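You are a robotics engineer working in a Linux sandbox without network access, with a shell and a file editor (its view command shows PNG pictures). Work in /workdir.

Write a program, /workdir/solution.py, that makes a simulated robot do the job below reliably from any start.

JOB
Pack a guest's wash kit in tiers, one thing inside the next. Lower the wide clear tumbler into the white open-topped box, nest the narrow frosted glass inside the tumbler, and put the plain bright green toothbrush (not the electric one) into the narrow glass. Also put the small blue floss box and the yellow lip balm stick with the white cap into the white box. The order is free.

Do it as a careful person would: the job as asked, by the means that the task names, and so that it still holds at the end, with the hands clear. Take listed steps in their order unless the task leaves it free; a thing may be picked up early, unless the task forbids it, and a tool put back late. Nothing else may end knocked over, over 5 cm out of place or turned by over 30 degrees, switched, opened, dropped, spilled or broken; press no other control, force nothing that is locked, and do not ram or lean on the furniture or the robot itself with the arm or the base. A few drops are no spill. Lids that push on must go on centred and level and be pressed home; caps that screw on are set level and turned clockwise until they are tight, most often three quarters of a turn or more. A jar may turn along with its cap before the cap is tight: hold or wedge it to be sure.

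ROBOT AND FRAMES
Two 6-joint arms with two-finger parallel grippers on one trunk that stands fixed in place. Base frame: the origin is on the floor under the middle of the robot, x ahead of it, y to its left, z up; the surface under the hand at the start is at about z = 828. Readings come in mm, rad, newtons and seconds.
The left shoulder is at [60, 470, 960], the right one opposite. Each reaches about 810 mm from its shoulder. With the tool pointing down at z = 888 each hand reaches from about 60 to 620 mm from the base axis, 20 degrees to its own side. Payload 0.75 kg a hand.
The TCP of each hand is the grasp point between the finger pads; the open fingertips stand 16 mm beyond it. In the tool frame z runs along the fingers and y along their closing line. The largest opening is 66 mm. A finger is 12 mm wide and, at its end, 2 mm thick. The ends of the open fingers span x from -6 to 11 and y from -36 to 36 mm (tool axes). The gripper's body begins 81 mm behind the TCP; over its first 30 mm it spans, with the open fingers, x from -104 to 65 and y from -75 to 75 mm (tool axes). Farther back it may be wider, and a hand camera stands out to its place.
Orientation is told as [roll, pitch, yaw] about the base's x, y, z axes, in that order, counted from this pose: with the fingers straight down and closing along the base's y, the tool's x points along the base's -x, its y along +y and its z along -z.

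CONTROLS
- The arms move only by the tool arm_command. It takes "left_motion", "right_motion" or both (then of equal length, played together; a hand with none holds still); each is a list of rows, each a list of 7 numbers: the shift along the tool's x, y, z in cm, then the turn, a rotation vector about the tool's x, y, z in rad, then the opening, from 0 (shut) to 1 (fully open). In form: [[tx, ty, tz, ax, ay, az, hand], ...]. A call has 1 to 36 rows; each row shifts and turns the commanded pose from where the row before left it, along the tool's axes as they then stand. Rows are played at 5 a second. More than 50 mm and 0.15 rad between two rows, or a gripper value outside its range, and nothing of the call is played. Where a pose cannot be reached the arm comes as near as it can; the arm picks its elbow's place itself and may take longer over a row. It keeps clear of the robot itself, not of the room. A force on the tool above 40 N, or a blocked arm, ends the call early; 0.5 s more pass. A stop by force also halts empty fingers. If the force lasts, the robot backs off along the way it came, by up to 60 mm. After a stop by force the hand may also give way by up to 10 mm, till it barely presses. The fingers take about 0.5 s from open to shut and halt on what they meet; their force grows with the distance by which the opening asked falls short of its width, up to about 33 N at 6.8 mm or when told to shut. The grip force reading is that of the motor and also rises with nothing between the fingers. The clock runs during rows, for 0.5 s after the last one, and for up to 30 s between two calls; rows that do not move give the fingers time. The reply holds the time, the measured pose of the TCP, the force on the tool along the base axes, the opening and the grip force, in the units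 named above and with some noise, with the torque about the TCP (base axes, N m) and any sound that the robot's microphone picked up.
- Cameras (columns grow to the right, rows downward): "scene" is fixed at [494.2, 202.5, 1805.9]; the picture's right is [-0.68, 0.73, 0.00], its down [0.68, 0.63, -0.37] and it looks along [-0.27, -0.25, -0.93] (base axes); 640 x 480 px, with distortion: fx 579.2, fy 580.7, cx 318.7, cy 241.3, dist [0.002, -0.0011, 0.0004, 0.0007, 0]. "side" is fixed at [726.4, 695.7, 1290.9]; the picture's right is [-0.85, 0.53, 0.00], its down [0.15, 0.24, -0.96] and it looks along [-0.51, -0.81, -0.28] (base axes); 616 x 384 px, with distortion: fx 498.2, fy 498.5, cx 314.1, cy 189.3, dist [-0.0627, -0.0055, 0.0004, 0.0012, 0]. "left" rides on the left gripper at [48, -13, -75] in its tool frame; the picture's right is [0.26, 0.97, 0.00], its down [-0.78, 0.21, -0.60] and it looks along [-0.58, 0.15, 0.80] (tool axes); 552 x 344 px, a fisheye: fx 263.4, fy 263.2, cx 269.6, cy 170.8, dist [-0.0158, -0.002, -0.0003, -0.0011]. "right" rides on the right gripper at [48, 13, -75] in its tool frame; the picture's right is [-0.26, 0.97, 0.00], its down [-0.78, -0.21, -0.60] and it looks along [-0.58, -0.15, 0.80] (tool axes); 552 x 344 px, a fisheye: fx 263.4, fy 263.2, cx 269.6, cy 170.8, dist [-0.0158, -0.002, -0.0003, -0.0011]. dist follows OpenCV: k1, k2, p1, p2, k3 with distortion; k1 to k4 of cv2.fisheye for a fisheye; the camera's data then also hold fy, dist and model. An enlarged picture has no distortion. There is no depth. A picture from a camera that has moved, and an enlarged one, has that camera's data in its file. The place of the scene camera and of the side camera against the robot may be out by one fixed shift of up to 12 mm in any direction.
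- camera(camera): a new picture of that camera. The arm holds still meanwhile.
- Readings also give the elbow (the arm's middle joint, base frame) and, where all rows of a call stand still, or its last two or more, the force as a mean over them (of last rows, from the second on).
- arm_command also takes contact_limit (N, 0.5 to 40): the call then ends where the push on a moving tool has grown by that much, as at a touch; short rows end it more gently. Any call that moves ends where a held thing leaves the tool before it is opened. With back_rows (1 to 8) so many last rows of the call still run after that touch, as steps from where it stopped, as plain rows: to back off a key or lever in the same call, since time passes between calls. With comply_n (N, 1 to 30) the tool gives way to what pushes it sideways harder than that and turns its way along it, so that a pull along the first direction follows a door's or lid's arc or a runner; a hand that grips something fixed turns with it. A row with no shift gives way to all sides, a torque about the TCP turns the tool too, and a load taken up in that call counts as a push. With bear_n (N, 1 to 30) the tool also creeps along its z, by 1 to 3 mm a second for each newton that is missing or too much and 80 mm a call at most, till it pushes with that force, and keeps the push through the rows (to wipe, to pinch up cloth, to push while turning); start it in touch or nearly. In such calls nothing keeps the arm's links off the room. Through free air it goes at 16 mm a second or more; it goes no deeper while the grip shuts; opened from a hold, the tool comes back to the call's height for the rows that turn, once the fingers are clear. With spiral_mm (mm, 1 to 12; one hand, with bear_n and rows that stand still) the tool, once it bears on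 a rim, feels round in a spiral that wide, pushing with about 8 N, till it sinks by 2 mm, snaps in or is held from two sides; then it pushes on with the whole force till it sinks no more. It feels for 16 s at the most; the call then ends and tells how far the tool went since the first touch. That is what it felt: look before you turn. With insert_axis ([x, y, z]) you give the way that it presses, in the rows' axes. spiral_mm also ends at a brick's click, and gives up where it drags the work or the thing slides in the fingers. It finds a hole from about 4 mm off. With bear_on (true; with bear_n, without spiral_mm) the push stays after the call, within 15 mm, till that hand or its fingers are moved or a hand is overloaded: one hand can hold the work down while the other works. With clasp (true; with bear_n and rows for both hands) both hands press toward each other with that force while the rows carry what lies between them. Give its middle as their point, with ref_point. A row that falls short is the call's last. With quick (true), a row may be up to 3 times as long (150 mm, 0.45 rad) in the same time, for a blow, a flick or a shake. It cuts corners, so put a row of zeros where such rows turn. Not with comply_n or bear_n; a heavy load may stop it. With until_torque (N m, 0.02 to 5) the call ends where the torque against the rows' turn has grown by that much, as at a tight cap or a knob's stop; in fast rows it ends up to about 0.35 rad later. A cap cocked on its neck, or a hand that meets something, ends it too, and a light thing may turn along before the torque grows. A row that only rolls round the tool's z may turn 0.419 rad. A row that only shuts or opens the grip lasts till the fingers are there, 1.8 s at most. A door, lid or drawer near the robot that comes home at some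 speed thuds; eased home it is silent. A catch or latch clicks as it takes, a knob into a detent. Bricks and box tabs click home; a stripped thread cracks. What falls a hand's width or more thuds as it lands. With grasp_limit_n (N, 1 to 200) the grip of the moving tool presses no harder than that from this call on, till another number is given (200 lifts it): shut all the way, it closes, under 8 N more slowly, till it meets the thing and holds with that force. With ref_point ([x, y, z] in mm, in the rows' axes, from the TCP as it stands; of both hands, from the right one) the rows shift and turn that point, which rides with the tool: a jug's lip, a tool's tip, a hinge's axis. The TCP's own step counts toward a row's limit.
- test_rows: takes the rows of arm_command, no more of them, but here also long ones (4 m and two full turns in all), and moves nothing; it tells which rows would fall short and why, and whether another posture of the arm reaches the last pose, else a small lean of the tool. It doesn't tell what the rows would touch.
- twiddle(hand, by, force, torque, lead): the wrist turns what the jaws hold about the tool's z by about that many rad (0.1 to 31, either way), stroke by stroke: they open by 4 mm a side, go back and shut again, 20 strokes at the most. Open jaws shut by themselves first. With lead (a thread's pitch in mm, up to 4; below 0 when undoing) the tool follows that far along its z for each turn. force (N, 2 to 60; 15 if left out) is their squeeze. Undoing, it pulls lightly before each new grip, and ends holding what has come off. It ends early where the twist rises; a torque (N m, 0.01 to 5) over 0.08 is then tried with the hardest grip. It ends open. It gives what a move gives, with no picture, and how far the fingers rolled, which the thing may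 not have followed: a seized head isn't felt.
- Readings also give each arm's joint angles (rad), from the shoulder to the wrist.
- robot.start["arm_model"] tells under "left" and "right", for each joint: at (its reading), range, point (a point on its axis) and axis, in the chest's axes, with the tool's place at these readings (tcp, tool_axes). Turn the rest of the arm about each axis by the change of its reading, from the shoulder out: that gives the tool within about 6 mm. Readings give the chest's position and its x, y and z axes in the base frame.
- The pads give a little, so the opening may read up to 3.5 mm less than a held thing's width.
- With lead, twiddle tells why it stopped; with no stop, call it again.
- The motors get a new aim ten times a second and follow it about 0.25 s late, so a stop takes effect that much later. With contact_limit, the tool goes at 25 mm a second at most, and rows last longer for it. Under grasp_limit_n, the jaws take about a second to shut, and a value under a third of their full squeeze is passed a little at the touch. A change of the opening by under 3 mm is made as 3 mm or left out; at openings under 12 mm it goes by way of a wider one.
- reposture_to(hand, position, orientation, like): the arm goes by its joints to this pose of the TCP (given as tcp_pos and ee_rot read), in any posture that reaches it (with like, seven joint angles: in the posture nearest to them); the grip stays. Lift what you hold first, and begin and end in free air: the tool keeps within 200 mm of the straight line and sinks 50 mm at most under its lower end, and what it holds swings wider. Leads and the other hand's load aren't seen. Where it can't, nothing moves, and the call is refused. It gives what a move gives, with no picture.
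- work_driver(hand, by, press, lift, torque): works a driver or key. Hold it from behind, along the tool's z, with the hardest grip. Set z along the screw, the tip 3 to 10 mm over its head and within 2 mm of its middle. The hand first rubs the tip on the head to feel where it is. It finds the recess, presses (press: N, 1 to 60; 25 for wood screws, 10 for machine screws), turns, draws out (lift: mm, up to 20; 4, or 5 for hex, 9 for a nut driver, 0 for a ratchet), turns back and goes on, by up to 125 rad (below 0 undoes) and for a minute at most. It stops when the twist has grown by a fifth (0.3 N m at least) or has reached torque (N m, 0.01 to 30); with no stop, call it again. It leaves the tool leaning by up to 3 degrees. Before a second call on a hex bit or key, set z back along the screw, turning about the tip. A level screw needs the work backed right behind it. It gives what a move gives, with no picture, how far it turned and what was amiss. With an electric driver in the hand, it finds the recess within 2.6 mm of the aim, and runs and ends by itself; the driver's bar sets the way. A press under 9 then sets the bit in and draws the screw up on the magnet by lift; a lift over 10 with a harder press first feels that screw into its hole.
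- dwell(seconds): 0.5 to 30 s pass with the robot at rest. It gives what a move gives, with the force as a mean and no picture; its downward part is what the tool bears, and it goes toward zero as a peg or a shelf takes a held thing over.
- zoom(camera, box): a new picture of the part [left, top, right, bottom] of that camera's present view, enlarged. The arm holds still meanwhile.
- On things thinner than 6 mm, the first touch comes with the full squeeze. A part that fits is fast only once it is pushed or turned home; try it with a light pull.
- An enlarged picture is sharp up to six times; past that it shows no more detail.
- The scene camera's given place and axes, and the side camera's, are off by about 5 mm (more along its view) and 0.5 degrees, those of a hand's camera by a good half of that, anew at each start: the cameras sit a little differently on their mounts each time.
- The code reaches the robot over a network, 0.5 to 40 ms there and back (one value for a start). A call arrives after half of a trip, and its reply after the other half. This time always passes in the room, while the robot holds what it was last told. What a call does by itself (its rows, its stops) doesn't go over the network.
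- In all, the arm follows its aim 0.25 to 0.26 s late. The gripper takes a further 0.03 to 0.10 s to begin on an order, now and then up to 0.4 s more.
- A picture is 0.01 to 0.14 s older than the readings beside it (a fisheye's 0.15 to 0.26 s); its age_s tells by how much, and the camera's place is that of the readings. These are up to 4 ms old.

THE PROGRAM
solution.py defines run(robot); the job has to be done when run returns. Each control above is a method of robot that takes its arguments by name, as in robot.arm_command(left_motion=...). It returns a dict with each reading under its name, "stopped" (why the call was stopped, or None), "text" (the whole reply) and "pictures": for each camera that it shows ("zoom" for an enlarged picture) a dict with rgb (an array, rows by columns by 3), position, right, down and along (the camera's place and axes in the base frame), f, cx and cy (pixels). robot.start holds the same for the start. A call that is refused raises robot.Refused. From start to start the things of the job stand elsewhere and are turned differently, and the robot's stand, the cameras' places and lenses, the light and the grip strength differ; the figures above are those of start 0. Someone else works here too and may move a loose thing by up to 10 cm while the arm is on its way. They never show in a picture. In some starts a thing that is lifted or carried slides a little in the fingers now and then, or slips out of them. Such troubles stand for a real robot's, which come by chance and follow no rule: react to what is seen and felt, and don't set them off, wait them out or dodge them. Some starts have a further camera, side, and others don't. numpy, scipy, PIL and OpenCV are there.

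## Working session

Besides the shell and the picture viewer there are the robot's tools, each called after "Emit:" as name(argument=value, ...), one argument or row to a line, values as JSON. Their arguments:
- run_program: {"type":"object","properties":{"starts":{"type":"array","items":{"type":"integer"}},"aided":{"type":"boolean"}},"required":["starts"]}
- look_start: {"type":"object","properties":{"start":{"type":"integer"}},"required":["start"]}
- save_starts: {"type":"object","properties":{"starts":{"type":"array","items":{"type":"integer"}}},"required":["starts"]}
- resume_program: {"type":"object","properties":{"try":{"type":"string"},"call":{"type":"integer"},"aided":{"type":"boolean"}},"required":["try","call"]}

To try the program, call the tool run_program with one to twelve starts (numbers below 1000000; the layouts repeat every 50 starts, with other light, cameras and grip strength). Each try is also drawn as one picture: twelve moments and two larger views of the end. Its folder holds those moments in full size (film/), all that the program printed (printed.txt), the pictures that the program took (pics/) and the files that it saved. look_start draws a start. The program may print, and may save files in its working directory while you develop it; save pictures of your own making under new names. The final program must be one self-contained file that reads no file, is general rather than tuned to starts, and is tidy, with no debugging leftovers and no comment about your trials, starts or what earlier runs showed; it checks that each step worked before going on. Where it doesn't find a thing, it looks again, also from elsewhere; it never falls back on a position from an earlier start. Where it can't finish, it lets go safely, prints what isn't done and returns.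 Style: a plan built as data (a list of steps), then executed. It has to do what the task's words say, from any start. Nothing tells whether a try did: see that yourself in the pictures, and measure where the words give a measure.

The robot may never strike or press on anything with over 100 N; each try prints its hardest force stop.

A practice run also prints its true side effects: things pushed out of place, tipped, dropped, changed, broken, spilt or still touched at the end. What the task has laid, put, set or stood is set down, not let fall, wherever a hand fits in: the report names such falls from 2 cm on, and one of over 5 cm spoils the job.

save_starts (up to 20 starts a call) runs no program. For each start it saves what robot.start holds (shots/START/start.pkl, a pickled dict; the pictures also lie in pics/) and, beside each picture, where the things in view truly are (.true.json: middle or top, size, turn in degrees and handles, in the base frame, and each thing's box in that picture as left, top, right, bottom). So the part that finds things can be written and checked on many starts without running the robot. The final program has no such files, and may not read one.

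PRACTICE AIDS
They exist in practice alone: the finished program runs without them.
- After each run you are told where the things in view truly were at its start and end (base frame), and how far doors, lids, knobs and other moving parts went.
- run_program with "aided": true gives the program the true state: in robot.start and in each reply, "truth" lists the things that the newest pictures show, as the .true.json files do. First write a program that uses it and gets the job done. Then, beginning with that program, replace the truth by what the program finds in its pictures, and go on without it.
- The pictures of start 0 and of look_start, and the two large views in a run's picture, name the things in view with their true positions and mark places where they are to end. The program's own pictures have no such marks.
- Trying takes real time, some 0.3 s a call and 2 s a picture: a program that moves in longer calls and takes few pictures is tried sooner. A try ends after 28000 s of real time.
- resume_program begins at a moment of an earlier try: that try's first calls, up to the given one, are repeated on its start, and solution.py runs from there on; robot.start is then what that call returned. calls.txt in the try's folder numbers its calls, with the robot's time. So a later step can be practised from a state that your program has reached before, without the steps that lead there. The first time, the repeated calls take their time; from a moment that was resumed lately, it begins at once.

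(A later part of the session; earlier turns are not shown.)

```bash
cd /workdir && cat src/p6_plan.py
```

```text
# ---------------------------------------------------------------- grips and ways

LIFT, OVER = 35.0, 16.0
RELAY = 7.0


@dataclass(frozen=True)
class Grips:
    """Ways to hold a thing by a part of one width."""
    poses: np.ndarray    # of the hand in the thing's frame
    cost: np.ndarray
    turns: np.ndarray    # that leave the thing the same
    width: float
    force: float

    @property
    def ready(self):
        """The opening to take the thing with."""
        return min(WIDEST, self.width + 26)

    @property
    def loose(self):
        """The opening to let go with."""
        return max(self.width + 6, 15)

    def at(self, poses):
        """The hand for each of the thing's poses, each turn and each grip."""
        return poses[:, None, None] @ self.turns[:, None] @ self.poses


def grips_of(name, spots, leans, turns, width, force, best_lean=0.0, past=5.0):
    """Grips with the pads at the (x, y, z, yaw, cost) spots and the fingertips `past` them."""
    index, lean = combos(range(len(spots)), leans)
    x, y, z, yaw, cost = np.array(spots, float)[index.astype(int)].T
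    poses = shift(x, y, z) @ pointing(yaw * DEG, lean * DEG) @ shift(-3.5, 0, past - FINGERTIP)
    clear = clearance(hand_body(min(WIDEST, width + 26)), poses, [(name, UPRIGHT)]) > 3
    cost = cost + ((np.abs(lean) - best_lean) / 45) ** 2
    return Grips(poses[clear], cost[clear], spin(Z, np.arange(turns) * 2 * np.pi / turns), width, force)


def all_grips():
    walls = [(0, 48, 0), (0, -48, 0), (73, 0, 90), (-73, 0, 90)]
    slant = np.arange(-60, 61, 10)
    return {
        "box": [grips_of("box", [(x, y, z, yaw + flip, abs(x) / 100 + (z - 104) / 3) for x, y, yaw in walls
                                 for flip in (0, 180) for z in (104, 110)], np.arange(-10, 71, 10), 1, 4, 200)],
        "tumbler": [grips_of("tumbler", [(0, y, 73, 0, 0) for y in (-38.5, 38.5)], np.arange(-20, 41, 10), 24, 3, 200)],
        "glass": [grips_of("glass", [(0, 0, 89, 0, 0), (0, 0, 95, 0, 0.7)], np.arange(-10, 71, 10), 24, 50, 22)],
        "floss": [grips_of("floss", [(0, 0, 44, 0, 0)], slant, 2, 18, 14),
                  grips_of("floss", [(0, 0, 42, 90, 1)], slant, 2, 45, 14)],
        "balm": [grips_of("balm", [(0, 0, 58, 0, 0)], slant, 24, 18, 14)],
        "brush": [grips_of("brush", [(0, 0, z, 0, 0) for z in (125, 138)], np.r_[-110:-39:10, 40:111:10], 24, 9, 25, 80, 3)],
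    }


GRIPS = all_grips()


@dataclass
class Step:
    """Set a thing down at one of the targets, given in its holder's frame or, without a holder, on the counter."""
    name: str
    holder: str
    targets: np.ndarray
    costs: np.ndarray
    words: str

    def poses(self, things):
        return things[self.holder] @ self.targets if self.holder else self.targets


def packing(name, end):
    """The step that packs a thing, with the tumbler at this end (1 or -1) of the box."""
    holder = HOLDERS[name]
    if name == "tumbler":
        targets, costs = shift([26.0 * end]), [0]
    elif name == "floss":    # tipped a little, so that its foot goes to a side while the hand stays in the middle
        along, side, high = combos([-43], [-1, 1], [3, 6, 9])
        targets, costs = shift(along * end, 21 * side, high) @ spin(X, 10 * DEG * side), high / 6
    elif name == "balm":
        along, side = combos([-56, -49, -42, -35, -28], [-3, 0, 3])
        targets, costs = shift(along * end, side), 0 * side
    else:
        targets, costs = shift([0.0]), [0]
    return Step(name, holder, shift(z=KINDS[holder].floor) @ targets, np.array(costs, float),
                f"put the {KINDS[name].title} into the {KINDS[holder].title}")


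def setting(name, pose, words):
    return Step(name, None, pose[None], np.zeros(1), words)


def homing(home):
    x, y, yaw = combos([-24, -12, 0], [-20, -10, 0, 10, 20], np.array([-18, -9, 0, 9, 18]) * DEG)
    return Step("box", None, shift(x, y) @ home @ spin(Z, yaw), (x * x + y * y) / 500 + (yaw / 0.25) ** 2, "put the white box back")


@dataclass
class Move:
    """One hand takes a thing and sets it down at a target."""
    step: Step
    hand: str
    grips: Grips
    grip: np.ndarray     # the hand in the thing's frame as it is taken
    target: np.ndarray
    cost: float

    @property
    def name(self):
        return self.step.name


def inside(name, things, holder=None):
    """Whether a thing's foot is down in its holder."""
    holder = holder or HOLDERS.get(name)
    if holder not in things or name not in things:
        return False
    kind, foot = KINDS[holder], (invert(things[holder]) @ things[name])[:3, 3]
    within = np.hypot(*foot[:2]) < kind.half[0] if kind.round else (np.abs(foot[:2]) < kind.half).all()
    return bool(within and -10 < foot[Z] < kind.height / 2)


def rise_of(name, pose, things):
    """How far a thing at this pose goes straight up before it is free."""
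    tops = [things[holder][Z, 3] + KINDS[holder].height for holder in ("box", "tumbler", "glass")
            if holder != name and inside(name, {**things, name: pose}, holder)]
    return max([LIFT] + [top + OVER - pose[Z, 3] for top in tops])


def contents(name, things):
    held = [other for other, holder in HOLDERS.items() if holder == name and inside(other, things)]
    return held + [inner for other in held for inner in contents(other, things)]


def apart_from(things, *names):
    return [(name, pose) for name, pose in things.items() if name not in names]


def tightness(gap, least=2.0):
    return np.where(gap > least, 12 / np.maximum(gap, least), np.inf)


def resting(pose, holder, things):
    """How a thing comes to stand that is let go at this pose."""
    return shift(z=things[holder][Z, 3] + KINDS[holder].floor if holder else COUNTER) @ flat(place_of(pose))


def after(move, things):
    """Where the things are once a move is made."""
    change = resting(move.target, move.step.holder, things) @ invert(things[move.name])
    return {**things, **{name: change @ things[name] for name in [move.name] + contents(move.name, things)}}


class Planner:
    """Chooses grips, ways and places. With `caution` at 1 it leaves room for what later pictures will correct."""

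    def __init__(self, belief, counter, caution):
        self.belief, self.counter, self.caution = belief, counter, caution

    def strain(self, hand, poses, rise):
        """The cost of reaching these poses and the ones `rise` above them."""
        arm = self.belief.arms[hand]
        low, high = (self.belief.joints(hand, shift(z=z) @ poses) for z in (0, rise))
        slack = np.minimum(arm.slack(low), arm.slack(high))
        cost = 0.12 / np.maximum(slack + 0.08, 0.01) + 70 * np.maximum(arm.EASY_BEND - high[..., 2], 0) ** 2
        return np.where(slack > 0.1 * self.caution - 0.07, cost, np.inf)

    def crowding(self, cost, poses, opening, others, on_counter=True):
        """The cost with that added of what the hand comes close to on its way straight down."""
        gap = np.full(cost.shape, 40.0)
        for z in (0, 12, 30, 55):
            left = np.isfinite(cost) & (gap > 1.2)
            gap[left] = np.minimum(gap[left], clearance(hand_body(opening), shift(z=z) @ poses[left], others,
                                                        self.counter if on_counter else None))
        return cost + tightness(gap, 1.2 + 1.6 * self.caution)

    def taking(self, name, hand, grips, things):
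        """The cost of taking a thing by each grip, and the turn for it."""
        poses = grips.at(things[name][None])[0]
        cost = self.strain(hand, poses, rise_of(name, things[name], things)) + grips.cost
        cost = self.crowding(cost, poses, grips.ready, apart_from(things, name))
        return cost.min(0), cost.argmin(0)

    def leaving(self, step, hand, grips, things, cost=0.0):
        """The cost of setting a thing down, for each of the step's targets, each turn and each grip."""
        targets, others = step.poses(things), apart_from(things, step.name, *contents(step.name, things))
        gap = clearance(BODIES[step.name], shift(z=9) @ targets, others)
        snug = tightness(np.maximum(gap, 0) + 4 if step.holder else gap, 3)
        poses = grips.at(targets)
        cost = cost + (step.costs + snug)[:, None, None] + self.strain(hand, poses, rise_of(step.name, targets[0], things))
        return self.crowding(cost, poses, grips.loose, [item for item in others if not (item[0] in SMALL and inside(item[0], things))])

    def move(self, step, things):
        """The best way for one hand to do a step, or None."""
        found, name = [], step.name
        for hand, grips in itertools.product(HANDS, GRIPS[name]):
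            take, turn = self.taking(name, hand, grips, things)
            total = self.leaving(step, hand, grips, things, take)
            for n in np.flatnonzero(np.isfinite(total.min((0, 1)))):
                k, t = np.unravel_index(total[..., n].argmin(), total.shape[:2])
                first, target = grips.turns[turn[n]], step.poses(things)[k] @ grips.turns[t]
                found.append(Move(step, hand, grips, first @ grips.poses[n], target @ invert(first), total[k, t, n]))
        for move in sorted(found, key=lambda move: move.cost)[:5]:
            start, end = (shift(z=rise_of(name, pose, things)) @ pose @ move.grip for pose in (things[name], move.target))
            if self.route(move.hand, start, end, things, move.grips.width, name, invert(move.grip)) is not None:
                return move
        return None

    def route(self, hand, start, end, things, opening, name=None, in_hand=None):
        """Joint readings up from one pose, across and down to the other, with the named thing in hand; or None."""
        arm, best = self.belief.arms[hand], (2.0 + 6 * self.caution, None)
        others = apart_from(things, name, *contents(name, things))
        for extra in (0, 25, 55, 90, 140, 200):
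            height = max(start[Z, 3], end[Z, 3]) + extra
            lanes = [shift(z=np.linspace(0, height - T[Z, 3], 9)) @ T for T in (start, end)]
            up, down = (self.belief.joints(hand, lane, self.least_bend(hand, lane)) for lane in lanes)
            across = np.linspace(up[-1], down[-1], 40)
            if name == "box":
                across = self.belief.joints(hand, blend(lanes[0][-1], lanes[1][-1], np.linspace(0, 1, 40)), np.minimum(across[:, 2], arm.EASY_BEND))
            path = np.clip(np.vstack([up, across, down[::-1]]), arm.LOW - 0.1, arm.HIGH + 0.07)
            poses = self.belief.tool(hand, arm.forward(path))
            gaps = clearance(hand_body(round(opening)), poses, others, self.counter)
            if name:
                gaps = np.minimum(gaps, clearance(BODIES[name], poses @ in_hand, others, self.counter))
            if name == "box" and ((poses @ in_hand)[:, Z, Z].min() < np.cos(8 * DEG) or np.abs(np.diff(path, axis=0)).max() > 0.4):
                continue
            ends = np.min([np.linalg.norm(poses[:, :3, 3] - T[:3, 3], axis=1) for T in (start, end)], 0)
            gap = (gaps + np.clip(12 - 0.2 * ends, 0, 12)).min()
            best = max(best, (min(gap, 24) - 0.03 * extra, path), key=lambda item: item[0])
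            if gap > 24:
                break
        return best[1]

    def least_bend(self, hand, lane):
        """On the way up a stretched arm draws in."""
        bend = self.belief.joints(hand, lane[0])[2] + self.belief.mean[self.belief.slot[hand, "joints"]][2]
        return np.minimum(bend + 0.005 * (lane[:, Z, 3] - lane[0, Z, 3]), Kinematics.EASY_BEND)

    def spots(self, name, things):
        """Free places on the counter for a thing to stand, and the cost of each."""
        yaws = [0] if KINDS[name].round else place_of(things[name])[2] + np.arange(-90, 91, 15) * DEG
        poses = shift(z=COUNTER) @ flat(np.stack(combos(np.arange(240, 641, 20), np.arange(-380, 481, 20), yaws), 1))
        foot = BODIES[name].points[BODIES[name].points[:, Z] < 1]
        room = self.counter.at(self.counter.room, apply(poses, foot)).min(1)
        poses, room = poses[room > 8], room[room > 8]
        apart = clearance(BODIES[name], poses, apart_from(things, name, *contents(name, things)))
        return poses[apart > 16], tightness(np.minimum(apart, room + 12))[apart > 16]

    def aside(self, name, things):
        """The step that stands a thing on any free place."""
        poses, costs = self.spots(name, things)
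        costs = costs + np.linalg.norm(poses[:, :2, 3] - things[name][:2, 3], axis=1) / 100
        best = np.argsort(costs)[:150]
        return Step(name, None, poses[best], costs[best], f"set the {KINDS[name].title} down")

    def relay(self, step, things):
        """Two moves that do a step by way of a place on the counter, or None."""
        name = step.name
        spots, cost = self.spots(name, things)
        cost = 2 * cost + sum(np.linalg.norm(spots[:, :2, 3] - T[:2, 3], axis=1) for T in (things[name], step.poses(things)[0])) / 400
        there, on = np.full((2, len(spots)), np.inf)
        for hand, grips in itertools.product(HANDS, GRIPS[name]):
            ends = np.array([self.taking(name, hand, grips, things)[0], self.leaving(step, hand, grips, things, grips.cost).min((0, 1))])
            used = np.isfinite(ends).any(0)
            if used.any():
                strain = self.strain(hand, spots[:, None, None] @ grips.turns[::2, None] @ grips.poses[used], LIFT).min(1)
                there, on = np.minimum([there, on], (strain + ends[:, None, used]).min(2))
        for spot in distinct(spots, cost + there + on, 4):
            move = self.move(setting(name, spot, f"pass the {KINDS[name].title} on by way of the counter"), things)
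            onward = move and self.move(step, after(move, things))
            if onward:
                return [move, onward]
        return None

    def moves(self, step, things):
        """One move that does a step, or two where that is easier; or None."""
        move = self.move(step, things)
        if step.name == "brush" or move and move.cost < 13:
            return move and [move]
        return min(filter(None, [move and [move], self.relay(step, things)]), key=price, default=None)

    def rehearse(self, steps, things):
        """The moves for these steps, or None."""
        plan = []
        for step in steps:
            moves = self.moves(step, things)
            if not moves:
                return None
            for move in moves:
                plan, things = plan + [move], after(move, things)
        return plan

    def filling(self, stations, name, end, things):
        """Roughly, the cost of packing a thing while the box stands at each of the stations."""
        step, best = packing(name, end), np.full(len(stations), np.inf)
        model = {"box": UPRIGHT, "tumbler": packing("tumbler", end).targets[0]}
        for grips in GRIPS[name]:
            poses = grips.at(step.poses(model))
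            fit = self.crowding(np.zeros(poses.shape[:3]) + step.costs[:, None, None], poses, grips.loose, apart_from(model, name), False)
            k, t, n = np.nonzero(np.isfinite(fit) & (fit == fit.min(0)) & (fit < fit.min() + 3))
            for hand in HANDS if len(n) else ():
                take = np.minimum(self.taking(name, hand, grips, things)[0], RELAY + grips.cost)
                strain = self.strain(hand, stations[:, None] @ poses[k, t, n], rise_of(name, step.poses(model)[0], model))
                best = np.minimum(best, (strain + fit[k, t, n] + take[n]).min(1))
        return best

    def stations(self, things, home, todo):
        """Places for the box to be filled at, the best first, as (pose or None for where it is, the tumbler's end)."""
        poses, base = self.spots("box", things)
        grips, carry = GRIPS["box"][0], np.full(len(poses), np.inf)
        for hand in HANDS:
            take = np.minimum(self.taking("box", hand, grips, things)[0], RELAY + grips.cost)
            carry = np.minimum(carry, (self.strain(hand, poses[:, None] @ grips.poses, LIFT) + take).min(1))
        base = np.append(0, base + 4 + 2 * carry + np.linalg.norm(poses[:, :2, 3] - home[:2, 3], axis=1) / 150)
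        poses, options = np.concatenate([things["box"][None], poses]), []
        for end in [tumbler_end(things)] if inside("tumbler", things) else (1, -1):
            cost = base.copy()
            for name, count in (("floss", 4000), ("balm", 800), ("tumbler", 500), ("glass", 300)):
                if name in todo:
                    cost[1 + np.argsort(cost[1:])[count:]] = np.inf
                    left = np.isfinite(cost)
                    extra = self.filling(poses[left], name, end, things)
                    if name == "glass":
                        extra = np.minimum(extra, self.filling(home[None], name, end, things) + 1)
                    cost[left] += extra
            options += [(cost[i], i, end) for i in distinct(poses, cost, 8, True)]
        return [(poses[i] if i else None, end) for _, i, end in sorted(options)]

    def plan(self, things, home):
        """The list of steps that are left. The box is filled where the hands reach down into it, then put back."""
        todo = [name for name in ("tumbler", "floss", "balm", "glass", "brush") if not inside(name, things)]
        plans = []
        for station, end in self.stations(things, home, todo) if set(todo) - {"brush"} else [(None, 1)]:
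            fetch = [] if station is None else [setting("box", station, "bring the white box within reach")]
            back = [] if station is None and at_home(things["box"], home) else [homing(home)]
            for late in [("brush",), ("glass", "brush")][:1 + bool(back and "glass" in todo)]:
                steps = (fetch + [packing(name, end) for name in todo if name not in late] + back
                         + [packing(name, end) for name in todo if name in late])
                plans += filter(None, [self.rehearse(steps, things)])
            if len(plans) > 2:
                break
        if not plans:
            raise Trouble("no way was found to do the steps that are left")
        return [move.step for move in min(plans, key=price)]


def price(moves):
    return sum(move.cost + 4 for move in moves)


def distinct(poses, cost, count, indices=False):
    """The cheapest few poses that differ clearly from each other."""
    cost, places, picked = cost.copy(), place_of(poses), []
    while len(picked) < count and np.isfinite(cost).any():
        picked.append(cost.argmin())
        change = places - places[picked[-1]]
        cost[np.hypot(np.hypot(change[:, 0], change[:, 1]), 100 * wrap(change[:, 2])) < 45] = np.inf
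    return picked if indices else poses[picked]


def tumbler_end(things):
    return 1 if (invert(things["box"]) @ things["tumbler"])[X, 3] > 0 else -1


def at_home(box, home):
    x, y, yaw = place_of(invert(home) @ box)
    return np.hypot(x, y) < 41 and abs(yaw) < 24 * DEG
```

```bash
cd /workdir && cat src/p7_arm.py src/p8_job.py
```

```text
# ---------------------------------------------------------------- moving

def extent(steps):
    """The size of shifts and turns, with a turn counted as the way of a point 300 mm out."""
    return np.maximum(np.linalg.norm(steps[..., :3], axis=-1), 300 * np.linalg.norm(steps[..., 3:], axis=-1))


class Arm:
    """Moves one hand to true poses, and makes up for the sag and the friction of its joints."""

    def __init__(self, robot, belief, hand):
        self.robot, self.belief, self.hand, self.model = robot, belief, hand, belief.arms[hand]
        self.command, self.opening = belief.read[hand], WIDEST
        self.sense = np.zeros(6)                    # the way that each joint last moved
        self.lag = np.tile([0.0, 1.0], (6, 1))      # each joint's offset, and its friction as a share of the usual
        self.doubt = np.tile(np.diag([0.008, 0.2]) ** 2, (6, 1, 1))

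    @property
    def pose(self):
        return self.belief.tool(self.hand)

    @property
    def joints(self):
        return self.model.inverse(self.belief.read[self.hand])

    @property
    def width(self):
        return self.belief.opening[self.hand]

    def usual(self, q):
        """The usual sag and friction of the joints in this posture."""
        reach, fore = self.model.lever(q)
        return (np.array([0, -10 + 42 * reach, 3, 0, 0, 0]) / 1000, np.array([3.5, 5 + 38 * reach, 13, 3, 7, 4]) / 1000)

    def learn(self, drift):
        sag, friction = self.usual(self.joints)
        slopes = np.stack([np.ones(6), -self.sense * friction], 1)
        self.doubt[:, 0, 0] += drift ** 2
        spread_ = np.einsum("jab,jb->ja", self.doubt, slopes)
        gain = spread_ / ((spread_ * slopes).sum(1, keepdims=True) + 0.002 ** 2)
        surprise = self.joints - self.model.inverse(self.command) - sag - (self.lag * slopes).sum(1)
        self.lag += gain * surprise[:, None]
        self.doubt -= gain[:, :, None] * spread_[:, None, :]

    def play(self, poses, **options):
        """Command these poses, one a row."""
        before = np.concatenate([self.command[None], poses[:-1]])
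        steps = np.vstack([np.tile(step / count, (count, 1)) for step in step_of(invert(before) @ poses)
                           for count in [int(extent(step) / 42) + 1]])
        rows = [[*(step[:3] / 10).tolist(), *step[3:].tolist(), self.opening / WIDEST] for step in steps]
        reply = self.robot.arm_command(**{self.hand + "_motion": rows}, **options)
        self.belief.note(reply)
        self.command = functools.reduce(np.matmul, nudge(steps), self.command)
        if reply["stopped"]:
            self.command, self.sense = self.belief.read[self.hand], np.zeros(6)
            self.doubt[:, 0, 0] += 0.01 ** 2
            raise (Overload if "force" in reply["stopped"] else Trouble)(f"the {self.hand} arm {reply['stopped']}")

    def follow(self, path, pace, touching=False):
        """Go through these joint readings, at most `pace` mm a row. A stretched arm that is stopped goes on more slowly."""
        for tries_left in range(4, -1, -1):
            try:
                return self.pass_through(path, pace, touching)
            except Overload:
                if not tries_left or self.joints[2] > self.model.EASY_BEND:
                    raise
                path, pace = path[np.abs(path - self.joints).max(1).argmin():], max(0.6 * pace, 6)

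    def pass_through(self, path, pace, touching):
        path = np.vstack([self.joints, path])
        poses = self.model.forward(path)
        length = np.cumsum(np.append(0, extent(step_of(invert(poses[:-1]) @ poses[1:])) + 1e-6))
        count = int(length[-1] / pace * np.pi / 2) + 2
        calls = count // 30 + 1
        ease = 0.5 - 0.5 * np.cos(np.linspace(0, np.pi, count // calls + 1))
        for call in range(calls):
            way = np.stack([np.interp((call + ease) / calls * length[-1], length, joint) for joint in path.T], 1)
            aims = []
            for before, q in zip(way, way[1:]):
                self.sense = np.clip(self.sense + (q - before) / 0.002, -1, 1)
                sag, friction = self.usual(q)
                aims.append(q - sag - self.lag[:, 0] + 0.9 * self.sense * friction * self.lag[:, 1])
            self.play(self.model.forward(np.array(aims + aims[-1:])))
            if not touching:
                self.learn(0.002 + 0.01 * np.abs(way[-1] - way[0]).max())

    def glide(self, pose, pace=14.0, touching=False):
        """Go straight to a pose, or as near as the joints allow."""
        path = self.belief.joints(self.hand, blend(self.pose, pose, np.linspace(0, 1, 9)[1:]), 0.3)
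        self.follow(np.clip(path, self.model.LOW - 0.15, self.model.HIGH + 0.08), pace, touching)

    def settle(self, pose, beyond=0.0, pace=14.0):
        """Go straight to a pose, and correct until a point this far below the TCP is where it should be."""
        point = invert(pose) @ shift(z=-beyond) @ pose
        for _ in range(4):
            self.glide(pose, pace)
            miss = step_of(invert(pose @ point) @ self.pose @ point)
            if np.linalg.norm(miss[:3]) < 1.6 and np.linalg.norm(miss[3:]) < 1.2 * DEG:
                break
        if np.linalg.norm(miss[:3]) > 6:
            raise Trouble(f"the {self.hand} hand does not get to its aim")

    def lower(self, pose, stage, give=7.0):
        """Go down to a pose in stages until the hand falls behind by `give`. Returns how far it stays above the pose."""
        start = self.pose
        count = int(max(start[Z, 3] - pose[Z, 3], 0) / stage) + 1
        for aim in blend(start, pose, np.arange(1, count + 1) / count):
            self.glide(aim, touching=True)
            behind = self.pose[Z, 3] - aim[Z, 3]
            if behind > give:
                break
            if give > 5:
                self.learn(0.002)
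        return self.pose[Z, 3] - pose[Z, 3]

    def set_fingers(self, opening, **options):
        self.opening = opening
        self.doubt[:, 0, 0] += 0.005 ** 2
        self.play(np.stack([self.command] * 3), **options)


# ---------------------------------------------------------------- looking

SEARCH = (180, -420), (780, 420)
SIDE = {"left": 1, "right": -1}


def parked(hand):
    return shift(300, 480 * SIDE[hand], 1140) @ pointing(0)


def lookouts(hand):
    """Poses from which a hand's camera sees the counter, each from another side."""
    side = SIDE[hand]
    return [shift(x, y * side, z) @ pointing(yaw * side * DEG, lean * DEG) @ spin(X, roll * side * DEG) for x, y, z, yaw, lean, roll
            in ((300, 250, 1130, -45, 0, 0), (300, 40, 1100, 5, -5, 10), (440, 200, 1100, -80, 5, 15), (320, 330, 1120, 0, -10, 0))]


def on_level(name, mm, degrees):
    """The doubt about a thing that rests on a known level."""
    return spread((mm, mm, 0), (0, 0, 0 if KINDS[name].round and name != "brush" else degrees))


class Eyes:
    """Keeps the belief true to the pictures."""

    def __init__(self, robot, belief, counter):
        self.robot, self.belief, self.counter, self.scene = robot, belief, counter, None
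        for hand in HANDS:
            belief.fit(belief.take(hand, robot.start["pictures"][hand]), ["fingers"])

    def view(self, camera):
        view = self.belief.take(camera, self.robot.camera(camera=camera)["pictures"][camera])
        if camera == "scene":
            self.scene = view
        return view

    def zoom(self, name, pose):
        """An enlarged scene picture of a thing at this pose, or None where that lies outside the view."""
        scene, kind = self.scene, KINDS[name]
        point = apply(invert(self.belief.eye(scene)), (pose @ kind.middle)[None, :3, 3])[0]
        pixel, size = scene.project(point), np.array([scene.width, scene.height])
        if not scene.shows(pixel, -15):
            return None
        half = size / size[0] * max(54, 1.4 * (kind.radius + 30) * scene.lens["f"] / point[Z])
        middle = np.clip(pixel, half, size - half)
        box = [int(v) for v in (*(middle - half), *(middle + half))]
        return self.belief.take("scene", self.robot.zoom(camera="scene", box=box)["pictures"]["zoom"])

    def search(self, view, name, low, high):
        """Likely poses of a thing on the counter, where no other thing is."""
        others = apart_from(self.belief.things(), name)
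        return [(share, pose) for share, pose in scan(view, self.belief.eye(view), KINDS[name], low, high, COUNTER,
                                                      self.belief.walls(view, name))
                if share > 0.4 and clearance(BODIES[name], pose[None], others)[0] > -1.5]

    def adopt(self, view, name, pose):
        self.belief.put(name, pose, on_level(name, 30, 15))
        if not self.belief.fit(view, [name], hunt=False)[name].seen:
            del self.belief.anchors[name]

    def find(self, name):
        """Look for a thing in the scene picture, and make sure of the likely places in enlarged ones."""
        likely, close = self.search(self.scene, name, *SEARCH), []
        for share, pose in likely[:4]:
            view = self.zoom(name, pose) if share > likely[0][0] - 0.15 else None
            if view:
                middle = (pose @ KINDS[name].middle)[:2, 3]
                close += [(*item, view) for item in self.search(view, name, middle - 12, middle + 12)]
        if close:
            share, pose, view = max(close, key=lambda item: item[0])
            if share > 0.55:
                self.adopt(view, name, pose)

    def find_from(self, hand, names):
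        """Look for things in a hand's picture."""
        view = self.view(hand)
        self.belief.fit(view, list(self.belief.things()))
        for name in names:
            found = self.search(view, name, *SEARCH)
            if found and found[0][0] > 0.65:
                self.adopt(view, name, found[0][1])
        self.counter.add(view, self.belief.eye(view), self.belief.things())

    def refit(self, view, name):
        """How a thing shows in a view, allowing for a nudge."""
        sighting = self.belief.fit(view, [name])[name]
        if not sighting.seen and sighting.clear > 0.25:
            mean, cov = self.belief.mean.copy(), self.belief.cov.copy()
            self.belief.loosen(name, spread(6, 8) if self.belief.anchors[name].bearer in HANDS else on_level(name, 6, 6))
            second = self.belief.fit(view, [name])[name]
            if second.seen and second.support > 0.7:
                return second
            self.belief.mean, self.belief.cov = mean, cov
        return sighting

    def gone(self, name):
        """Whether the scene camera shows that a thing is not where it was."""
        view = self.zoom(name, self.belief.pose(name))
        return bool(view) and self.refit(view, name).missing

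    def glance(self, hand, *names):
        """Look with a hand's camera and learn from it. A named thing on the counter that has gone is a trouble."""
        view = self.view(hand)
        sightings = self.belief.fit(view, list(self.belief.things()))
        for name in names:
            if not sightings[name].seen:
                sightings[name] = self.refit(view, name)
        for name in self.belief.borne_by(None):
            sighting = sightings[name]
            if not sighting.seen and (name in names or sighting.missing):
                second = self.zoom(name, self.belief.pose(name))
                second = second and self.refit(second, name)
                if second and second.missing or name in names and sighting.missing and not (second and second.seen):
                    del self.belief.anchors[name]
                    raise Trouble(f"the {KINDS[name].title} is not where it was")
        return sightings


# ---------------------------------------------------------------- the job

class Job:
    def __init__(self, robot):
        self.belief, self.counter = Belief(robot.start), Counter()
        self.eyes, self.planner = Eyes(robot, self.belief, self.counter), Planner(self.belief, self.counter, 0)
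        self.arms = {hand: Arm(robot, self.belief, hand) for hand in HANDS}
        self.home, self.held, self.calibrated = None, None, False

    def load(self, hand):
        """The thing in a hand and its pose there."""
        for name in self.belief.borne_by(hand):
            return name, invert(self.arms[hand].pose) @ self.belief.pose(name)
        return None, None

    def travel(self, hand, pose, *watched):
        """Go to a pose by a clear way, with a look at the watched things shortly before it."""
        arm = self.arms[hand]
        path = self.planner.route(hand, arm.pose, pose, self.belief.things(), arm.width, *self.load(hand))
        if path is None:
            raise Trouble(f"the {hand} hand has no clear way")
        pace = 20 if self.belief.borne_by(hand) else 34
        left = np.linalg.norm(self.belief.tool(hand, arm.model.forward(path))[:, :3, 3] - pose[:3, 3], axis=1)
        split = np.argmax(left < 60)
        if watched and left[0] > 100:
            arm.follow(path[:split], pace)
            self.eyes.glance(hand, *watched)
            path = path[split:]
        arm.follow(path, pace)

    def park(self, *hands):
        for hand in hands:
            if np.linalg.norm((self.arms[hand].pose - parked(hand))[:3, 3]) > 50:
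                self.travel(hand, parked(hand))

    def survey(self):
        """Find every thing whose place is not known, first with the scene camera and then with the hands'."""
        belief, eyes = self.belief, self.eyes
        self.park(*HANDS)
        scene = eyes.view("scene")
        for name in KINDS:
            if name in belief.borne_by(None) and eyes.gone(name):
                del belief.anchors[name]
        for name in KINDS:
            if name not in belief.anchors:
                eyes.find(name)
        self.counter.add(scene, belief.eye(scene), belief.things())
        for hand in HANDS:
            for pose in lookouts(hand):
                lost = [name for name in KINDS if name not in belief.anchors]
                if lost or not self.calibrated:
                    self.travel(hand, pose)
                    eyes.find_from(hand, lost)
            self.park(hand)
        self.calibrated = True
        lost = [KINDS[name].title for name in KINDS if name not in belief.anchors]
        if lost:
            raise Trouble("not found: " + ", ".join(lost))

    def pick(self, move):
        """Take a thing, lift it, and make sure that it came along."""
        arm, belief, name = self.arms[move.hand], self.belief, move.name

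        def above(z):
            return shift(z=z) @ belief.pose(name) @ move.grip

        rise = rise_of(name, belief.pose(name), belief.things())
        self.park(*set(HANDS) - {move.hand})
        arm.set_fingers(move.grips.ready)
        self.travel(move.hand, above(rise + 4), name)
        self.eyes.glance(move.hand, name)
        arm.settle(above(rise - 3))
        self.eyes.glance(move.hand, name)
        if arm.lower(above(0), 18) > 8:
            raise Trouble(f"the fingers met something above the {KINDS[name].title}")
        arm.settle(above(0))
        if name == "box" and self.home is None:
            self.home = belief.pose("box")
        arm.set_fingers(0, grasp_limit_n=move.grips.force)
        belief.put(name, belief.pose(name), spread(2, 3), move.hand)
        self.held = move
        self.check_hold()
        arm.glide(shift(z=rise) @ arm.pose)
        self.check_hold()
        if self.eyes.glance(move.hand, name)[name].missing and name != "glass":
            raise Trouble(f"the {KINDS[name].title} does not sit in the fingers as it should")

    def check_hold(self):
        move = self.held
        if not max(0.8, move.grips.width - 6) < self.arms[move.hand].width < move.grips.width + 3.5:
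            raise Trouble(f"the {KINDS[move.name].title} is not in the fingers")

    def aim(self, step):
        """The target for the held thing as it now sits in the fingers, in its holder's frame; or None."""
        hand, things = self.held.hand, self.belief.things()
        grips = replace(self.held.grips, poses=invert(self.load(hand)[1])[None], cost=np.zeros(1))
        targets = step.poses(things)[:, None] @ grips.turns
        cost = self.planner.leaving(step, hand, grips, things)[..., 0] + extent(step_of(invert(self.held.target) @ targets)) / 60
        if not np.isfinite(cost).any():
            return None
        self.held.target = targets[np.unravel_index(cost.argmin(), cost.shape)]
        return invert(self.belief.frame(step.holder)) @ self.held.target

    def place(self, step):
        """Set the held thing down, let go and draw the hand back."""
        move, belief, name = self.held, self.belief, step.name
        arm, watched = self.arms[move.hand], [name] + ["box"] * bool(step.holder)
        target = self.aim(step)
        if target is None:
            raise Trouble(f"there is no room to {step.words}")

        def above(z):
            return shift(z=z) @ belief.frame(step.holder) @ target @ invert(self.load(move.hand)[1])

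        rise = rise_of(name, move.target, belief.things())
        self.travel(move.hand, above(rise + 6), *watched)
        for _ in range(2):
            belief.loosen(name, spread(1.5, 2))
            self.eyes.glance(move.hand, *watched)
            self.check_hold()
            arm.settle(above(rise), KINDS[name].height * 0.7)
        if step.holder:
            if arm.lower(above(rise - OVER - 14), 10) > 7:
                raise Trouble(f"the {KINDS[name].title} caught on a rim")
            arm.settle(above(rise - OVER - 24))
        short = arm.lower(above(8), 25) + 8
        if short < 15:
            short = arm.lower(above(-6), 5, 4.5) - 6
        if short > (24 if name in SMALL and step.holder else 9):
            raise Trouble(f"the {KINDS[name].title} did not go all the way down")
        self.check_hold()
        pose = resting(belief.pose(name), step.holder, belief.things())
        arm.set_fingers(move.grips.loose if step.holder and name != "brush" else move.grips.ready)
        belief.put(name, pose, on_level(name, 3, 3), step.holder)
        self.held = None
        arm.glide(above_free(arm.pose, belief.things()))
        self.eyes.glance(move.hand, name)

    def do(self, step):
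        move = self.planner.move(step, self.belief.things())
        if move is None:
            raise Trouble(f"no hand can {step.words}")
        self.pick(move)
        self.place(step)

    def back_off(self):
        """After a trouble: open fingers that have lost their hold, and lift the hands clear."""
        if self.held:
            try:
                self.check_hold()
            except Trouble:
                self.arms[self.held.hand].set_fingers(self.held.grips.ready)
                del self.belief.anchors[self.held.name]
                self.held = None
        for hand, arm in self.arms.items():
            name = self.load(hand)[0]
            if name:
                arm.glide(shift(z=rise_of(name, self.belief.pose(name), self.belief.things())) @ arm.pose)
            elif arm.pose[Z, 3] < COUNTER + 150:
                arm.glide(above_free(arm.pose, self.belief.things()))

    def attempt(self):
        self.back_off()
        self.survey()
        if self.held:
            self.place(self.planner.aside(self.held.name, self.belief.things()))
        things = self.belief.things()
        plan = Planner(self.belief, self.counter, 1).plan(things, things["box"] if self.home is None else self.home)
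        print("Plan:", "; ".join(step.words for step in plan))
        for step in plan:
            self.do(step)
        self.park(*HANDS)


def above_free(pose, things):
    """The pose straight above this one at which the fingertips are clear of what stands under them."""
    tops = [(pose_ @ KINDS[name].middle)[Z, 3] * 2 - pose_[Z, 3] for name, pose_ in things.items()
            if np.linalg.norm((pose_ @ KINDS[name].middle)[:2, 3] - pose[:2, 3]) < max(KINDS[name].half) + 25]
    return shift(z=max([pose[Z, 3] + LIFT] + [top + FINGERTIP + 15 for top in tops]) - pose[Z, 3]) @ pose


def run(robot):
    job = Job(robot)
    for _ in range(10):
        try:
            job.attempt()
            return
        except Trouble as trouble:
            print("Trouble:", trouble)
```

```bash
cd /workdir && cat src/p3_vision.py src/p4_belief.py
```

```text
# ---------------------------------------------------------------- pictures

def lookup(image, u, v):
    count, width = u.size, 1024
    padded = [np.resize(np.asarray(a, np.float32).ravel(), (count // width + 1, width)) for a in (u, v)]
    values = cv2.remap(image, *padded, cv2.INTER_LINEAR, borderMode=cv2.BORDER_REPLICATE)
    return values.reshape((-1,) + image.shape[2:])[:count].reshape(u.shape + image.shape[2:])


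@dataclass
class Trace:
    """The outline samples that face the camera, for one or many poses of a thing."""
    owner: np.ndarray    # the pose that each belongs to
    point: np.ndarray    # in the thing's frame
    normal: np.ndarray
    cue: np.ndarray
    trust: np.ndarray
    grain: np.ndarray    # mm for one step across the outline
    pixel: np.ndarray
    across: np.ndarray   # pixels for one such step
    clear: np.ndarray    # in the picture and not hidden


class View:
    """One picture, its lens, and how much each pixel looks like each cue."""

    def __init__(self, camera, picture):
        self.camera, self.lens = camera, picture
        left, _, right = np.linalg.svd(np.array([picture["right"], picture["down"], picture["along"]], float).T)
        self.read = shift(*picture["position"])
        self.read[:3, :3] = left @ right
        self.rgb = cv2.GaussianBlur(np.asarray(picture["rgb"], np.float32), (0, 0), 0.7)
        self.height, self.width = self.rgb.shape[:2]
        r, g, b = np.moveaxis(self.rgb, 2, 0)
        top = self.rgb.max(2)
        warmth = (r - b) / (r + b + 12)
        hue = (g - b) / np.maximum(r - b, 8)
        shade = np.log(top + 15)
        colours = [np.minimum((0.27 - np.abs(warmth)) / 0.15, (top - 70) / 40) - np.abs(2 * g - r - b) / (top + 12),
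                   (b - g - 2) / (b + 15) / 0.2, (g - np.maximum(r, b)) / (g + 15) / 0.2,
                   np.minimum((hue - 0.55) / 0.15, (warmth - 0.2) / 0.15), (60 - top) / 25]
        self.cues = np.vstack([np.clip(c, 0, 1) for c in colours] + [shade / 0.12, -warmth / 0.04, -shade / 0.3, -warmth / 0.05])
        self.black = cv2.morphologyEx(((top < 40) & (b < r + 12)).astype(np.float32), cv2.MORPH_OPEN, np.ones((7, 7)))
        self.wood = ((warmth > 0.14) & (hue > 0.22) & (hue < 0.62) & (top > 45)).astype(np.float32)

    def project(self, points):
        """Pixels of points in the camera's frame."""
        x, y, z = np.moveaxis(points, -1, 0)
        k = self.lens.get("dist")
        if self.lens.get("model") == "fisheye":
            r = np.hypot(x, y) + 1e-6
            angle = np.arctan2(r, z)
            a = np.minimum(angle * angle, 2.5)
            scale = angle * (1 + a * (k[0] + a * (k[1] + a * (k[2] + a * k[3])))) / r
            x, y = x * scale, y * scale
        else:
            x, y = x / np.maximum(z, 1), y / np.maximum(z, 1)
            if k is not None:
                a = np.minimum(x * x + y * y, 1.0)
                scale = 1 + a * (k[0] + a * (k[1] + a * k[4]))
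                x, y = (x * scale + 2 * k[2] * x * y + k[3] * (a + 2 * x * x),
                        y * scale + 2 * k[3] * x * y + k[2] * (a + 2 * y * y))
        return np.stack([self.lens["cx"] + self.lens["f"] * x, self.lens["cy"] + self.lens.get("fy", self.lens["f"]) * y], -1)

    def shows(self, pixel, border=3):
        return ((pixel > border) & (pixel < np.array([self.width, self.height]) - 1 - border)).all(-1)

    def cue_at(self, cue, pixel):
        return lookup(self.cues, pixel[..., 0], np.clip(pixel[..., 1], 0, self.height - 1) + cue * self.height)

    def trace(self, outline, poses, box=None):
        """Outline of a thing at these poses in the camera's frame; `box` is the pose of a box that may hide it."""
        outline, poses = outline.astype(np.float32), poses.astype(np.float32)
        eyes = invert(poses)[:, :3, 3]
        point, tangent, out = outline[:, 0:3], outline[:, 3:6], outline[:, 6:9]
        lever = np.cross(out, tangent)
        facing = (lever * point).sum(1) - eyes @ lever.T
        along = (tangent * point).sum(1) - eyes @ tangent.T
        aside = (point ** 2).sum(1) - 2 * eyes @ point.T + (eyes ** 2).sum(1)[:, None] - along ** 2
        owner, i = np.nonzero(np.abs(facing) > outline[:, 9] * np.sqrt(np.maximum(aside, 0)))
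        ray = point[i] - eyes[owner]
        normal = unit(np.cross(tangent[i], ray)) * np.sign(facing[owner, i])[:, None]
        point, cue = point[i] + normal * outline[i, 10:11], outline[i, 11].astype(int)
        grain = np.maximum(0.7, np.linalg.norm(ray, axis=1) / np.float32(self.lens["f"]))
        turn = poses[owner, :3, :3]
        seen = np.einsum("nij,nj->ni", turn, point) + poses[owner, :3, 3]
        pixel = self.project(seen)
        across = self.project(seen + np.einsum("nij,nj->ni", turn, normal) * grain[:, None]) - pixel
        clear = self.shows(pixel) & ((lookup(self.black, *(pixel - 1.5 * across).T) < 0.1) | (cue == BLACK))
        if box is not None:
            clear &= ~behind_walls(invert(box), seen)
        return Trace(owner, point, normal, cue, outline[i, 12], grain, pixel, across, clear)

    def match(self, outline, poses, slack, box=None):
        """The share of the outline that the picture bears out at each pose, to within `slack` steps."""
        shares = []
        for part in np.array_split(poses, len(poses) * len(outline) // 200000 + 1):
            t = self.trace(outline, part, box)
            outer, inner, middle, beyond, outside = (self.cue_at(t.cue, t.pixel + t.across * (slack * s))
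                                                     for s in (-1, -0.4, 0, 0.4, 1))
            core = np.maximum(inner, middle)
            contrast = np.where(t.cue >= DARK_RING, np.maximum(core, beyond) - np.maximum(outer, outside),
                                np.maximum(core, outer) - outside)
            votes = np.where(t.clear, np.clip(contrast, 0, 1), 0.15)
            shares.append(np.bincount(t.owner, votes * t.trust, len(part)) / (np.bincount(t.owner, t.trust, len(part)) + 1))
        return np.concatenate(shares)

    def edges(self, t, reach):
        """How many steps outward of each traced sample its edge lies, and whether one was found."""
        steps = np.arange(-reach - 3, reach + 3.1, 0.5)
        pixels = t.pixel[:, None] + t.across[:, None] * steps[:, None]
        cue, rgb = self.cue_at(t.cue[:, None], pixels), lookup(self.rgb, pixels[..., 0], pixels[..., 1])
        ridge = (cue[:, 4:-8] + cue[:, 5:-7] + cue[:, 6:-6] + cue[:, 7:-5] + cue[:, 8:-4]) / 5
        ridge = ridge - np.maximum(cue[:, :-12], cue[:, 12:])
        step = np.clip(np.maximum(cue[:, 2:-10], cue[:, 4:-8]) - cue[:, 10:-2], 0, 1)
        slope = np.linalg.norm(rgb[:, 7:-5] - rgb[:, 5:-7], axis=2)
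        is_ring = t.cue[:, None] >= DARK_RING
        strength = np.where(is_ring, ridge, step)
        response = np.where(is_ring, ridge, slope * (step > 0.3))
        rows, best = np.arange(len(cue)), response.argmax(1)
        peak = np.clip(best, 1, response.shape[1] - 2)
        before, at, after = (np.where(is_ring, ridge, slope)[rows, peak + k] for k in (-1, 0, 1))
        offset = steps[6:-6][peak] + np.clip(0.25 * (before - after) / np.minimum(before - 2 * at + after, -1e-6), -0.3, 0.3)
        return offset, t.clear & (best == peak) & (strength[rows, peak] > 0.3)


def behind_walls(to_box, points):
    """Which of these points, given in a camera's frame, the box's walls hide from it."""
    eye, ray = to_box[:3, 3], points @ to_box[:3, :3].T
    hidden = np.zeros(len(points), bool)
    for axis, side in itertools.product((X, Y), (-1, 1)):
        share = (side * (BOX_INSIDE[axis] + 2) - eye[axis]) / (ray[:, axis] + 1e-9)
        hit = eye + share[:, None] * ray
        hidden |= ((share > 0) & (share < 1) & (np.abs(hit[:, 1 - axis]) < BOX_INSIDE[1 - axis] + 5)
                   & (hit[:, Z] < KINDS["box"].height + 3))
    return hidden


def scan(view, eye, kind, low, high, level, box=None):
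    """Likely poses of a thing that rests at this level between two corners, as (share matched, pose), best first."""
    to_camera, found = invert(eye), []
    spots = np.stack(combos(*[np.arange(a, b + 0.1, kind.grain) for a, b in zip(low, high)], [level]), 1)
    for rest, period, colour in kind.rests:
        pixel = view.project(apply(to_camera, spots + (rest @ kind.middle)[:3, 3]))
        keep = view.shows(pixel, -20) if colour is None else view.shows(pixel) & (view.cue_at(colour, pixel) > 0.5)
        if not keep.any():
            continue
        turn = kind.grain / kind.radius * 1.3
        yaws = spaced(0, period, turn)
        index, yaw = combos(np.flatnonzero(keep), yaws)
        places = np.column_stack([spots[index.astype(int), :2], yaw])
        grain = max(0.7, np.linalg.norm(spots[keep].mean(0) - eye[:3, 3]) / view.lens["f"])

        def shares(at, slack, outline):
            return view.match(outline, to_camera @ shift(z=level) @ flat(at) @ rest, max(2.5, slack / grain), box)

        coarse = shares(places, kind.grain, kind.outline[::3])
        for _ in range(4):
            if coarse.max() < 0.2:
                break
            place = places[coarse.argmax()]
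            coarse[np.linalg.norm(places[:, :2] - place[:2], axis=1) < 4 * kind.grain] = 0
            for scale in (1, 0.4):
                steps = np.linspace(-scale, scale, 5)
                near = place + np.stack(combos(steps * kind.grain, steps * kind.grain, steps * turn if period else [0]), 1)
                fine = shares(near, kind.grain * scale / 2, kind.outline)
                place = near[fine > fine.max() - 0.02].mean(0)
            found.append((fine.max(), shift(z=level) @ flat(place) @ rest))
    return sorted(found, key=lambda item: -item[0])


# ---------------------------------------------------------------- where everything truly is

def reading(reply, hand):
    T = shift(*reply[hand + "_tcp_pos"])
    T[:3, :3] = Rotation.from_euler("xyz", reply[hand + "_ee_rot"]).as_matrix()
    return T @ spin(Y, np.pi)


def spread(mm, degrees):
    return np.concatenate([np.broadcast_to(mm, 3), np.broadcast_to(degrees, 3) * DEG])


@dataclass
class Anchor:
    """A thing lies at pivot @ (its error) @ rest, in the frame of the hand or thing that bears it, or of the base."""
    bearer: str
    pivot: np.ndarray
    rest: np.ndarray


@dataclass
class Sighting:
    clear: float     # share of the outline that is not hidden
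    support: float   # share of that which the picture bears out
    count: int

    @property
    def seen(self):
        return self.clear > 0.25 and self.support > 0.55 and self.count >= 14

    @property
    def missing(self):
        return self.clear > 0.4 and self.support < 0.35


class Belief:
    """One Gaussian over the errors of the cameras, the arms' readings and the things' poses."""

    def __init__(self, start):
        keys = (["scene", "shake"] + [(hand, part) for hand in HANDS for part in ("joints", "base", "mount")]
                + list(KINDS) + [(name, "warp") for name in KINDS])
        self.slot = {key: slice(6 * i, 6 * i + 6) for i, key in enumerate(keys)}
        self.mean, self.cov = np.zeros(6 * len(keys)), np.zeros((6 * len(keys),) * 2)
        self.anchors, self.opening, self.read, self.mount = {}, {}, {}, {}
        self.random = np.random.default_rng(0)
        self.arms = {hand: Kinematics(start["arm_model"][hand], np.array(start["chest position"])) for hand in HANDS}
        self.note(start)
        self.reset("scene", spread((7, 7, 10), 0.5))
        for hand in HANDS:
            self.reset((hand, "joints"), np.array([1.0, 0.8, 0.8, 2.8, 2.2, 3.2]) * DEG)
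            self.reset((hand, "base"), spread(5, 0.4))
            self.reset((hand, "mount"), spread(3.5, 0.3))

    def note(self, reply):
        for hand in HANDS:
            self.read[hand], self.opening[hand] = reading(reply, hand), reply[hand + "_gripper_width"]

    def reset(self, key, sigma):
        part = self.slot[key]
        self.mean[part] = self.cov[part] = self.cov[:, part] = 0
        self.loosen(key, sigma)

    def loosen(self, key, sigma):
        self.cov[self.slot[key], self.slot[key]] += np.diag(np.square(sigma))

    def tool(self, hand, read=None, x=None):
        """The true pose of a hand that reads so."""
        x, arm = self.mean if x is None else x, self.arms[hand]
        joints = arm.inverse(self.read[hand] if read is None else read) + x[..., self.slot[hand, "joints"]]
        return self.base(hand, x) @ arm.forward(joints)

    def base(self, hand, x):
        shoulder = self.arms[hand].shoulder
        return shift(*shoulder) @ nudge(x[..., self.slot[hand, "base"]]) @ shift(*-shoulder)

    def joints(self, hand, pose, least_bend=0.0):
        """What the joints read when the hand is truly at this pose."""
        return (self.arms[hand].inverse(invert(self.base(hand, self.mean)) @ pose, least_bend)
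                - self.mean[self.slot[hand, "joints"]])

    def eye(self, view, x=None):
        x = self.mean if x is None else x
        if view.camera == "scene":
            T = view.read @ nudge(x[..., self.slot["scene"]])
        else:
            mount = self.mount[view.camera]
            T = self.tool(view.camera, view.read @ invert(mount), x) @ mount @ nudge(x[..., self.slot[view.camera, "mount"]])
        return T @ nudge(x[..., self.slot["shake"]])

    def pose(self, name, x=None):
        x, anchor = self.mean if x is None else x, self.anchors[name]
        return self.frame(anchor.bearer, x) @ anchor.pivot @ nudge(x[..., self.slot[name]]) @ anchor.rest

    def frame(self, bearer, x=None):
        return self.tool(bearer, x=x) if bearer in HANDS else self.pose(bearer, x) if bearer else UPRIGHT

    def put(self, name, pose, sigma, bearer=None):
        """Note a thing at this pose; its error turns about the TCP if a hand bears it, else about its middle."""
        pose = invert(self.frame(bearer)) @ pose
        pivot = UPRIGHT if bearer in HANDS else shift(*(pose @ KINDS[name].middle)[:3, 3])
        self.anchors[name] = Anchor(bearer, pivot, invert(pivot) @ pose)
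        self.reset(name, sigma)

    def known(self, name):
        """Whether it is known where a thing and whatever bears it are."""
        bearer = self.anchors[name].bearer if name in self.anchors else name
        return bearer != name and (bearer not in KINDS or self.known(bearer))

    def things(self):
        return {name: self.pose(name) for name in KINDS if self.known(name)}

    def borne_by(self, bearer):
        return [name for name in KINDS if name in self.anchors and self.anchors[name].bearer == bearer]

    def take(self, camera, picture):
        """Make a view of a new picture."""
        view = View(camera, picture)
        self.reset("shake", spread(0.01, 0.005) if camera == "scene" else spread(0.5, 0.12))
        if camera != "scene":
            self.mount.setdefault(camera, invert(self.read[camera]) @ view.read)
            self.read[camera] = view.read @ invert(self.mount[camera])
        return view

    def walls(self, view, name):
        """The box's pose in the camera's frame, where it may hide this thing."""
        if name in HOLDERS and self.known("box"):
            return invert(self.eye(view)) @ self.pose("box")
        return None

    def relative(self, view, names, x):
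        to_camera = invert(self.eye(view, x))
        return [to_camera @ (self.tool(view.camera, x=x) if name == "fingers" else
                             self.pose(name, x) @ nudge(x[..., self.slot[name, "warp"]])) for name in names]

    def linearise(self, view, names, root, z):
        """Each thing's pose before the camera, and how it moves with the whitened errors z."""
        x = self.mean + root @ z + 1e-3 * np.vstack([np.zeros(len(root)), root.T])
        return [(T[0], step_of(invert(T[0]) @ T[1:]).T / 1e-3) for T in self.relative(view, names, x)]

    def hunt(self, view, names, outlines, root):
        """Search the errors that move the outlines most, for the best coarse match."""
        z = np.zeros(root.shape[1])
        parts = self.linearise(view, names, root, z)
        traces = [view.trace(outline, T[None]) for outline, (T, _) in zip(outlines, parts)]
        moves = np.vstack([(leverage(t) @ H)[view.shows(t.pixel, -40)] for t, (_, H) in zip(traces, parts)] + [z])
        _, sizes, ways = np.linalg.svd(moves / np.sqrt(len(moves)), full_matrices=False)
        if sizes[0] < 1.0:
            return z
        ways = ways[:7][sizes[:7] > 0.25]
        centre, cov, slack = np.zeros(len(ways)), np.eye(len(ways)) * 1.5, min(8.0, sizes[0])
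        walls = [self.walls(view, name) for name in names]
        for _ in range(2 + int(np.log2(sizes[0]))):
            tries = self.random.multivariate_normal(centre, cov, 1200)
            score = -0.5 * (tries ** 2).sum(1)
            for outline, (T, H), t, box in zip(outlines, parts, traces, walls):
                weight = np.clip(0.7 * t.clear.sum(), 30, 80)
                score += weight * view.match(outline[::2], T @ nudge(tries @ ways @ H.T), max(2.5, slack), box)
            best = tries[np.argsort(-score)[:30]]
            centre, cov, slack = best[:6].mean(0), np.atleast_2d(np.cov(best.T)) * 1.3, slack * 0.65
        return centre @ ways

    def fit(self, view, names, hunt=True):
        """Fit these things' outlines to a view and learn from those that it bears out."""
        outlines = [finger_outline(self.opening[view.camera]) if name == "fingers" else KINDS[name].outline for name in names]
        for name in set(names) & set(KINDS):
            self.reset((name, "warp"), spread(0.35, 0.15))
        values, vectors = np.linalg.eigh(self.cov)
        root = (vectors * np.sqrt(np.abs(values)))[:, values > 1e-11]
        root = np.hstack([np.zeros((len(root), len(names))), root])    # each outline may also look swollen or shrunk
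        z = self.hunt(view, names, outlines, root) if hunt else np.zeros(root.shape[1])
        walls, sightings = [self.walls(view, name) for name in names], {}
        for stage, reach in enumerate((4, 3, 2, 2, 2)):
            rows, offsets = [], []
            for i, (name, (T, H)) in enumerate(zip(names, self.linearise(view, names, root, z))):
                t = view.trace(outlines[i], T[None], walls[i])
                offset, found = view.edges(t, reach)
                main = t.trust == 1
                count = int((found & main & (np.abs(offset) < 1.2)).sum())
                clear = (t.clear & main).sum()
                sightings[name] = Sighting(clear / max(main.sum(), 1), count / max(clear, 1), count)
                found &= stage < 4 or sightings[name].seen
                slopes = leverage(t) @ H
                slopes[:, i] = 0.4
                rows.append((slopes * t.trust[:, None])[found])
                offsets.append(((offset - 0.4 * z[i]) * t.trust)[found])
            J, offset, change = np.vstack(rows), np.concatenate(offsets), np.zeros(len(z))
            for _ in range(4):
                weight = 1 / (1 + ((offset - J @ change) / (0.3 * reach)) ** 2) / 0.8 ** 2
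                information = np.eye(len(z)) + J.T @ (J * weight[:, None])
                change = np.linalg.solve(information, J.T @ (weight * offset) - z)
            z = z + change
        if z @ z > 45:
            return {name: Sighting(s.clear, 0.0, 0) for name, s in sightings.items()}
        self.mean = self.mean + root @ z
        self.cov = root @ np.linalg.solve(information, root.T)
        return sightings


def leverage(t):
    """Steps across the outline for each small shift and turn of the thing."""
    return np.hstack([t.normal, np.cross(t.point, t.normal)]) / t.grain[:, None]
```

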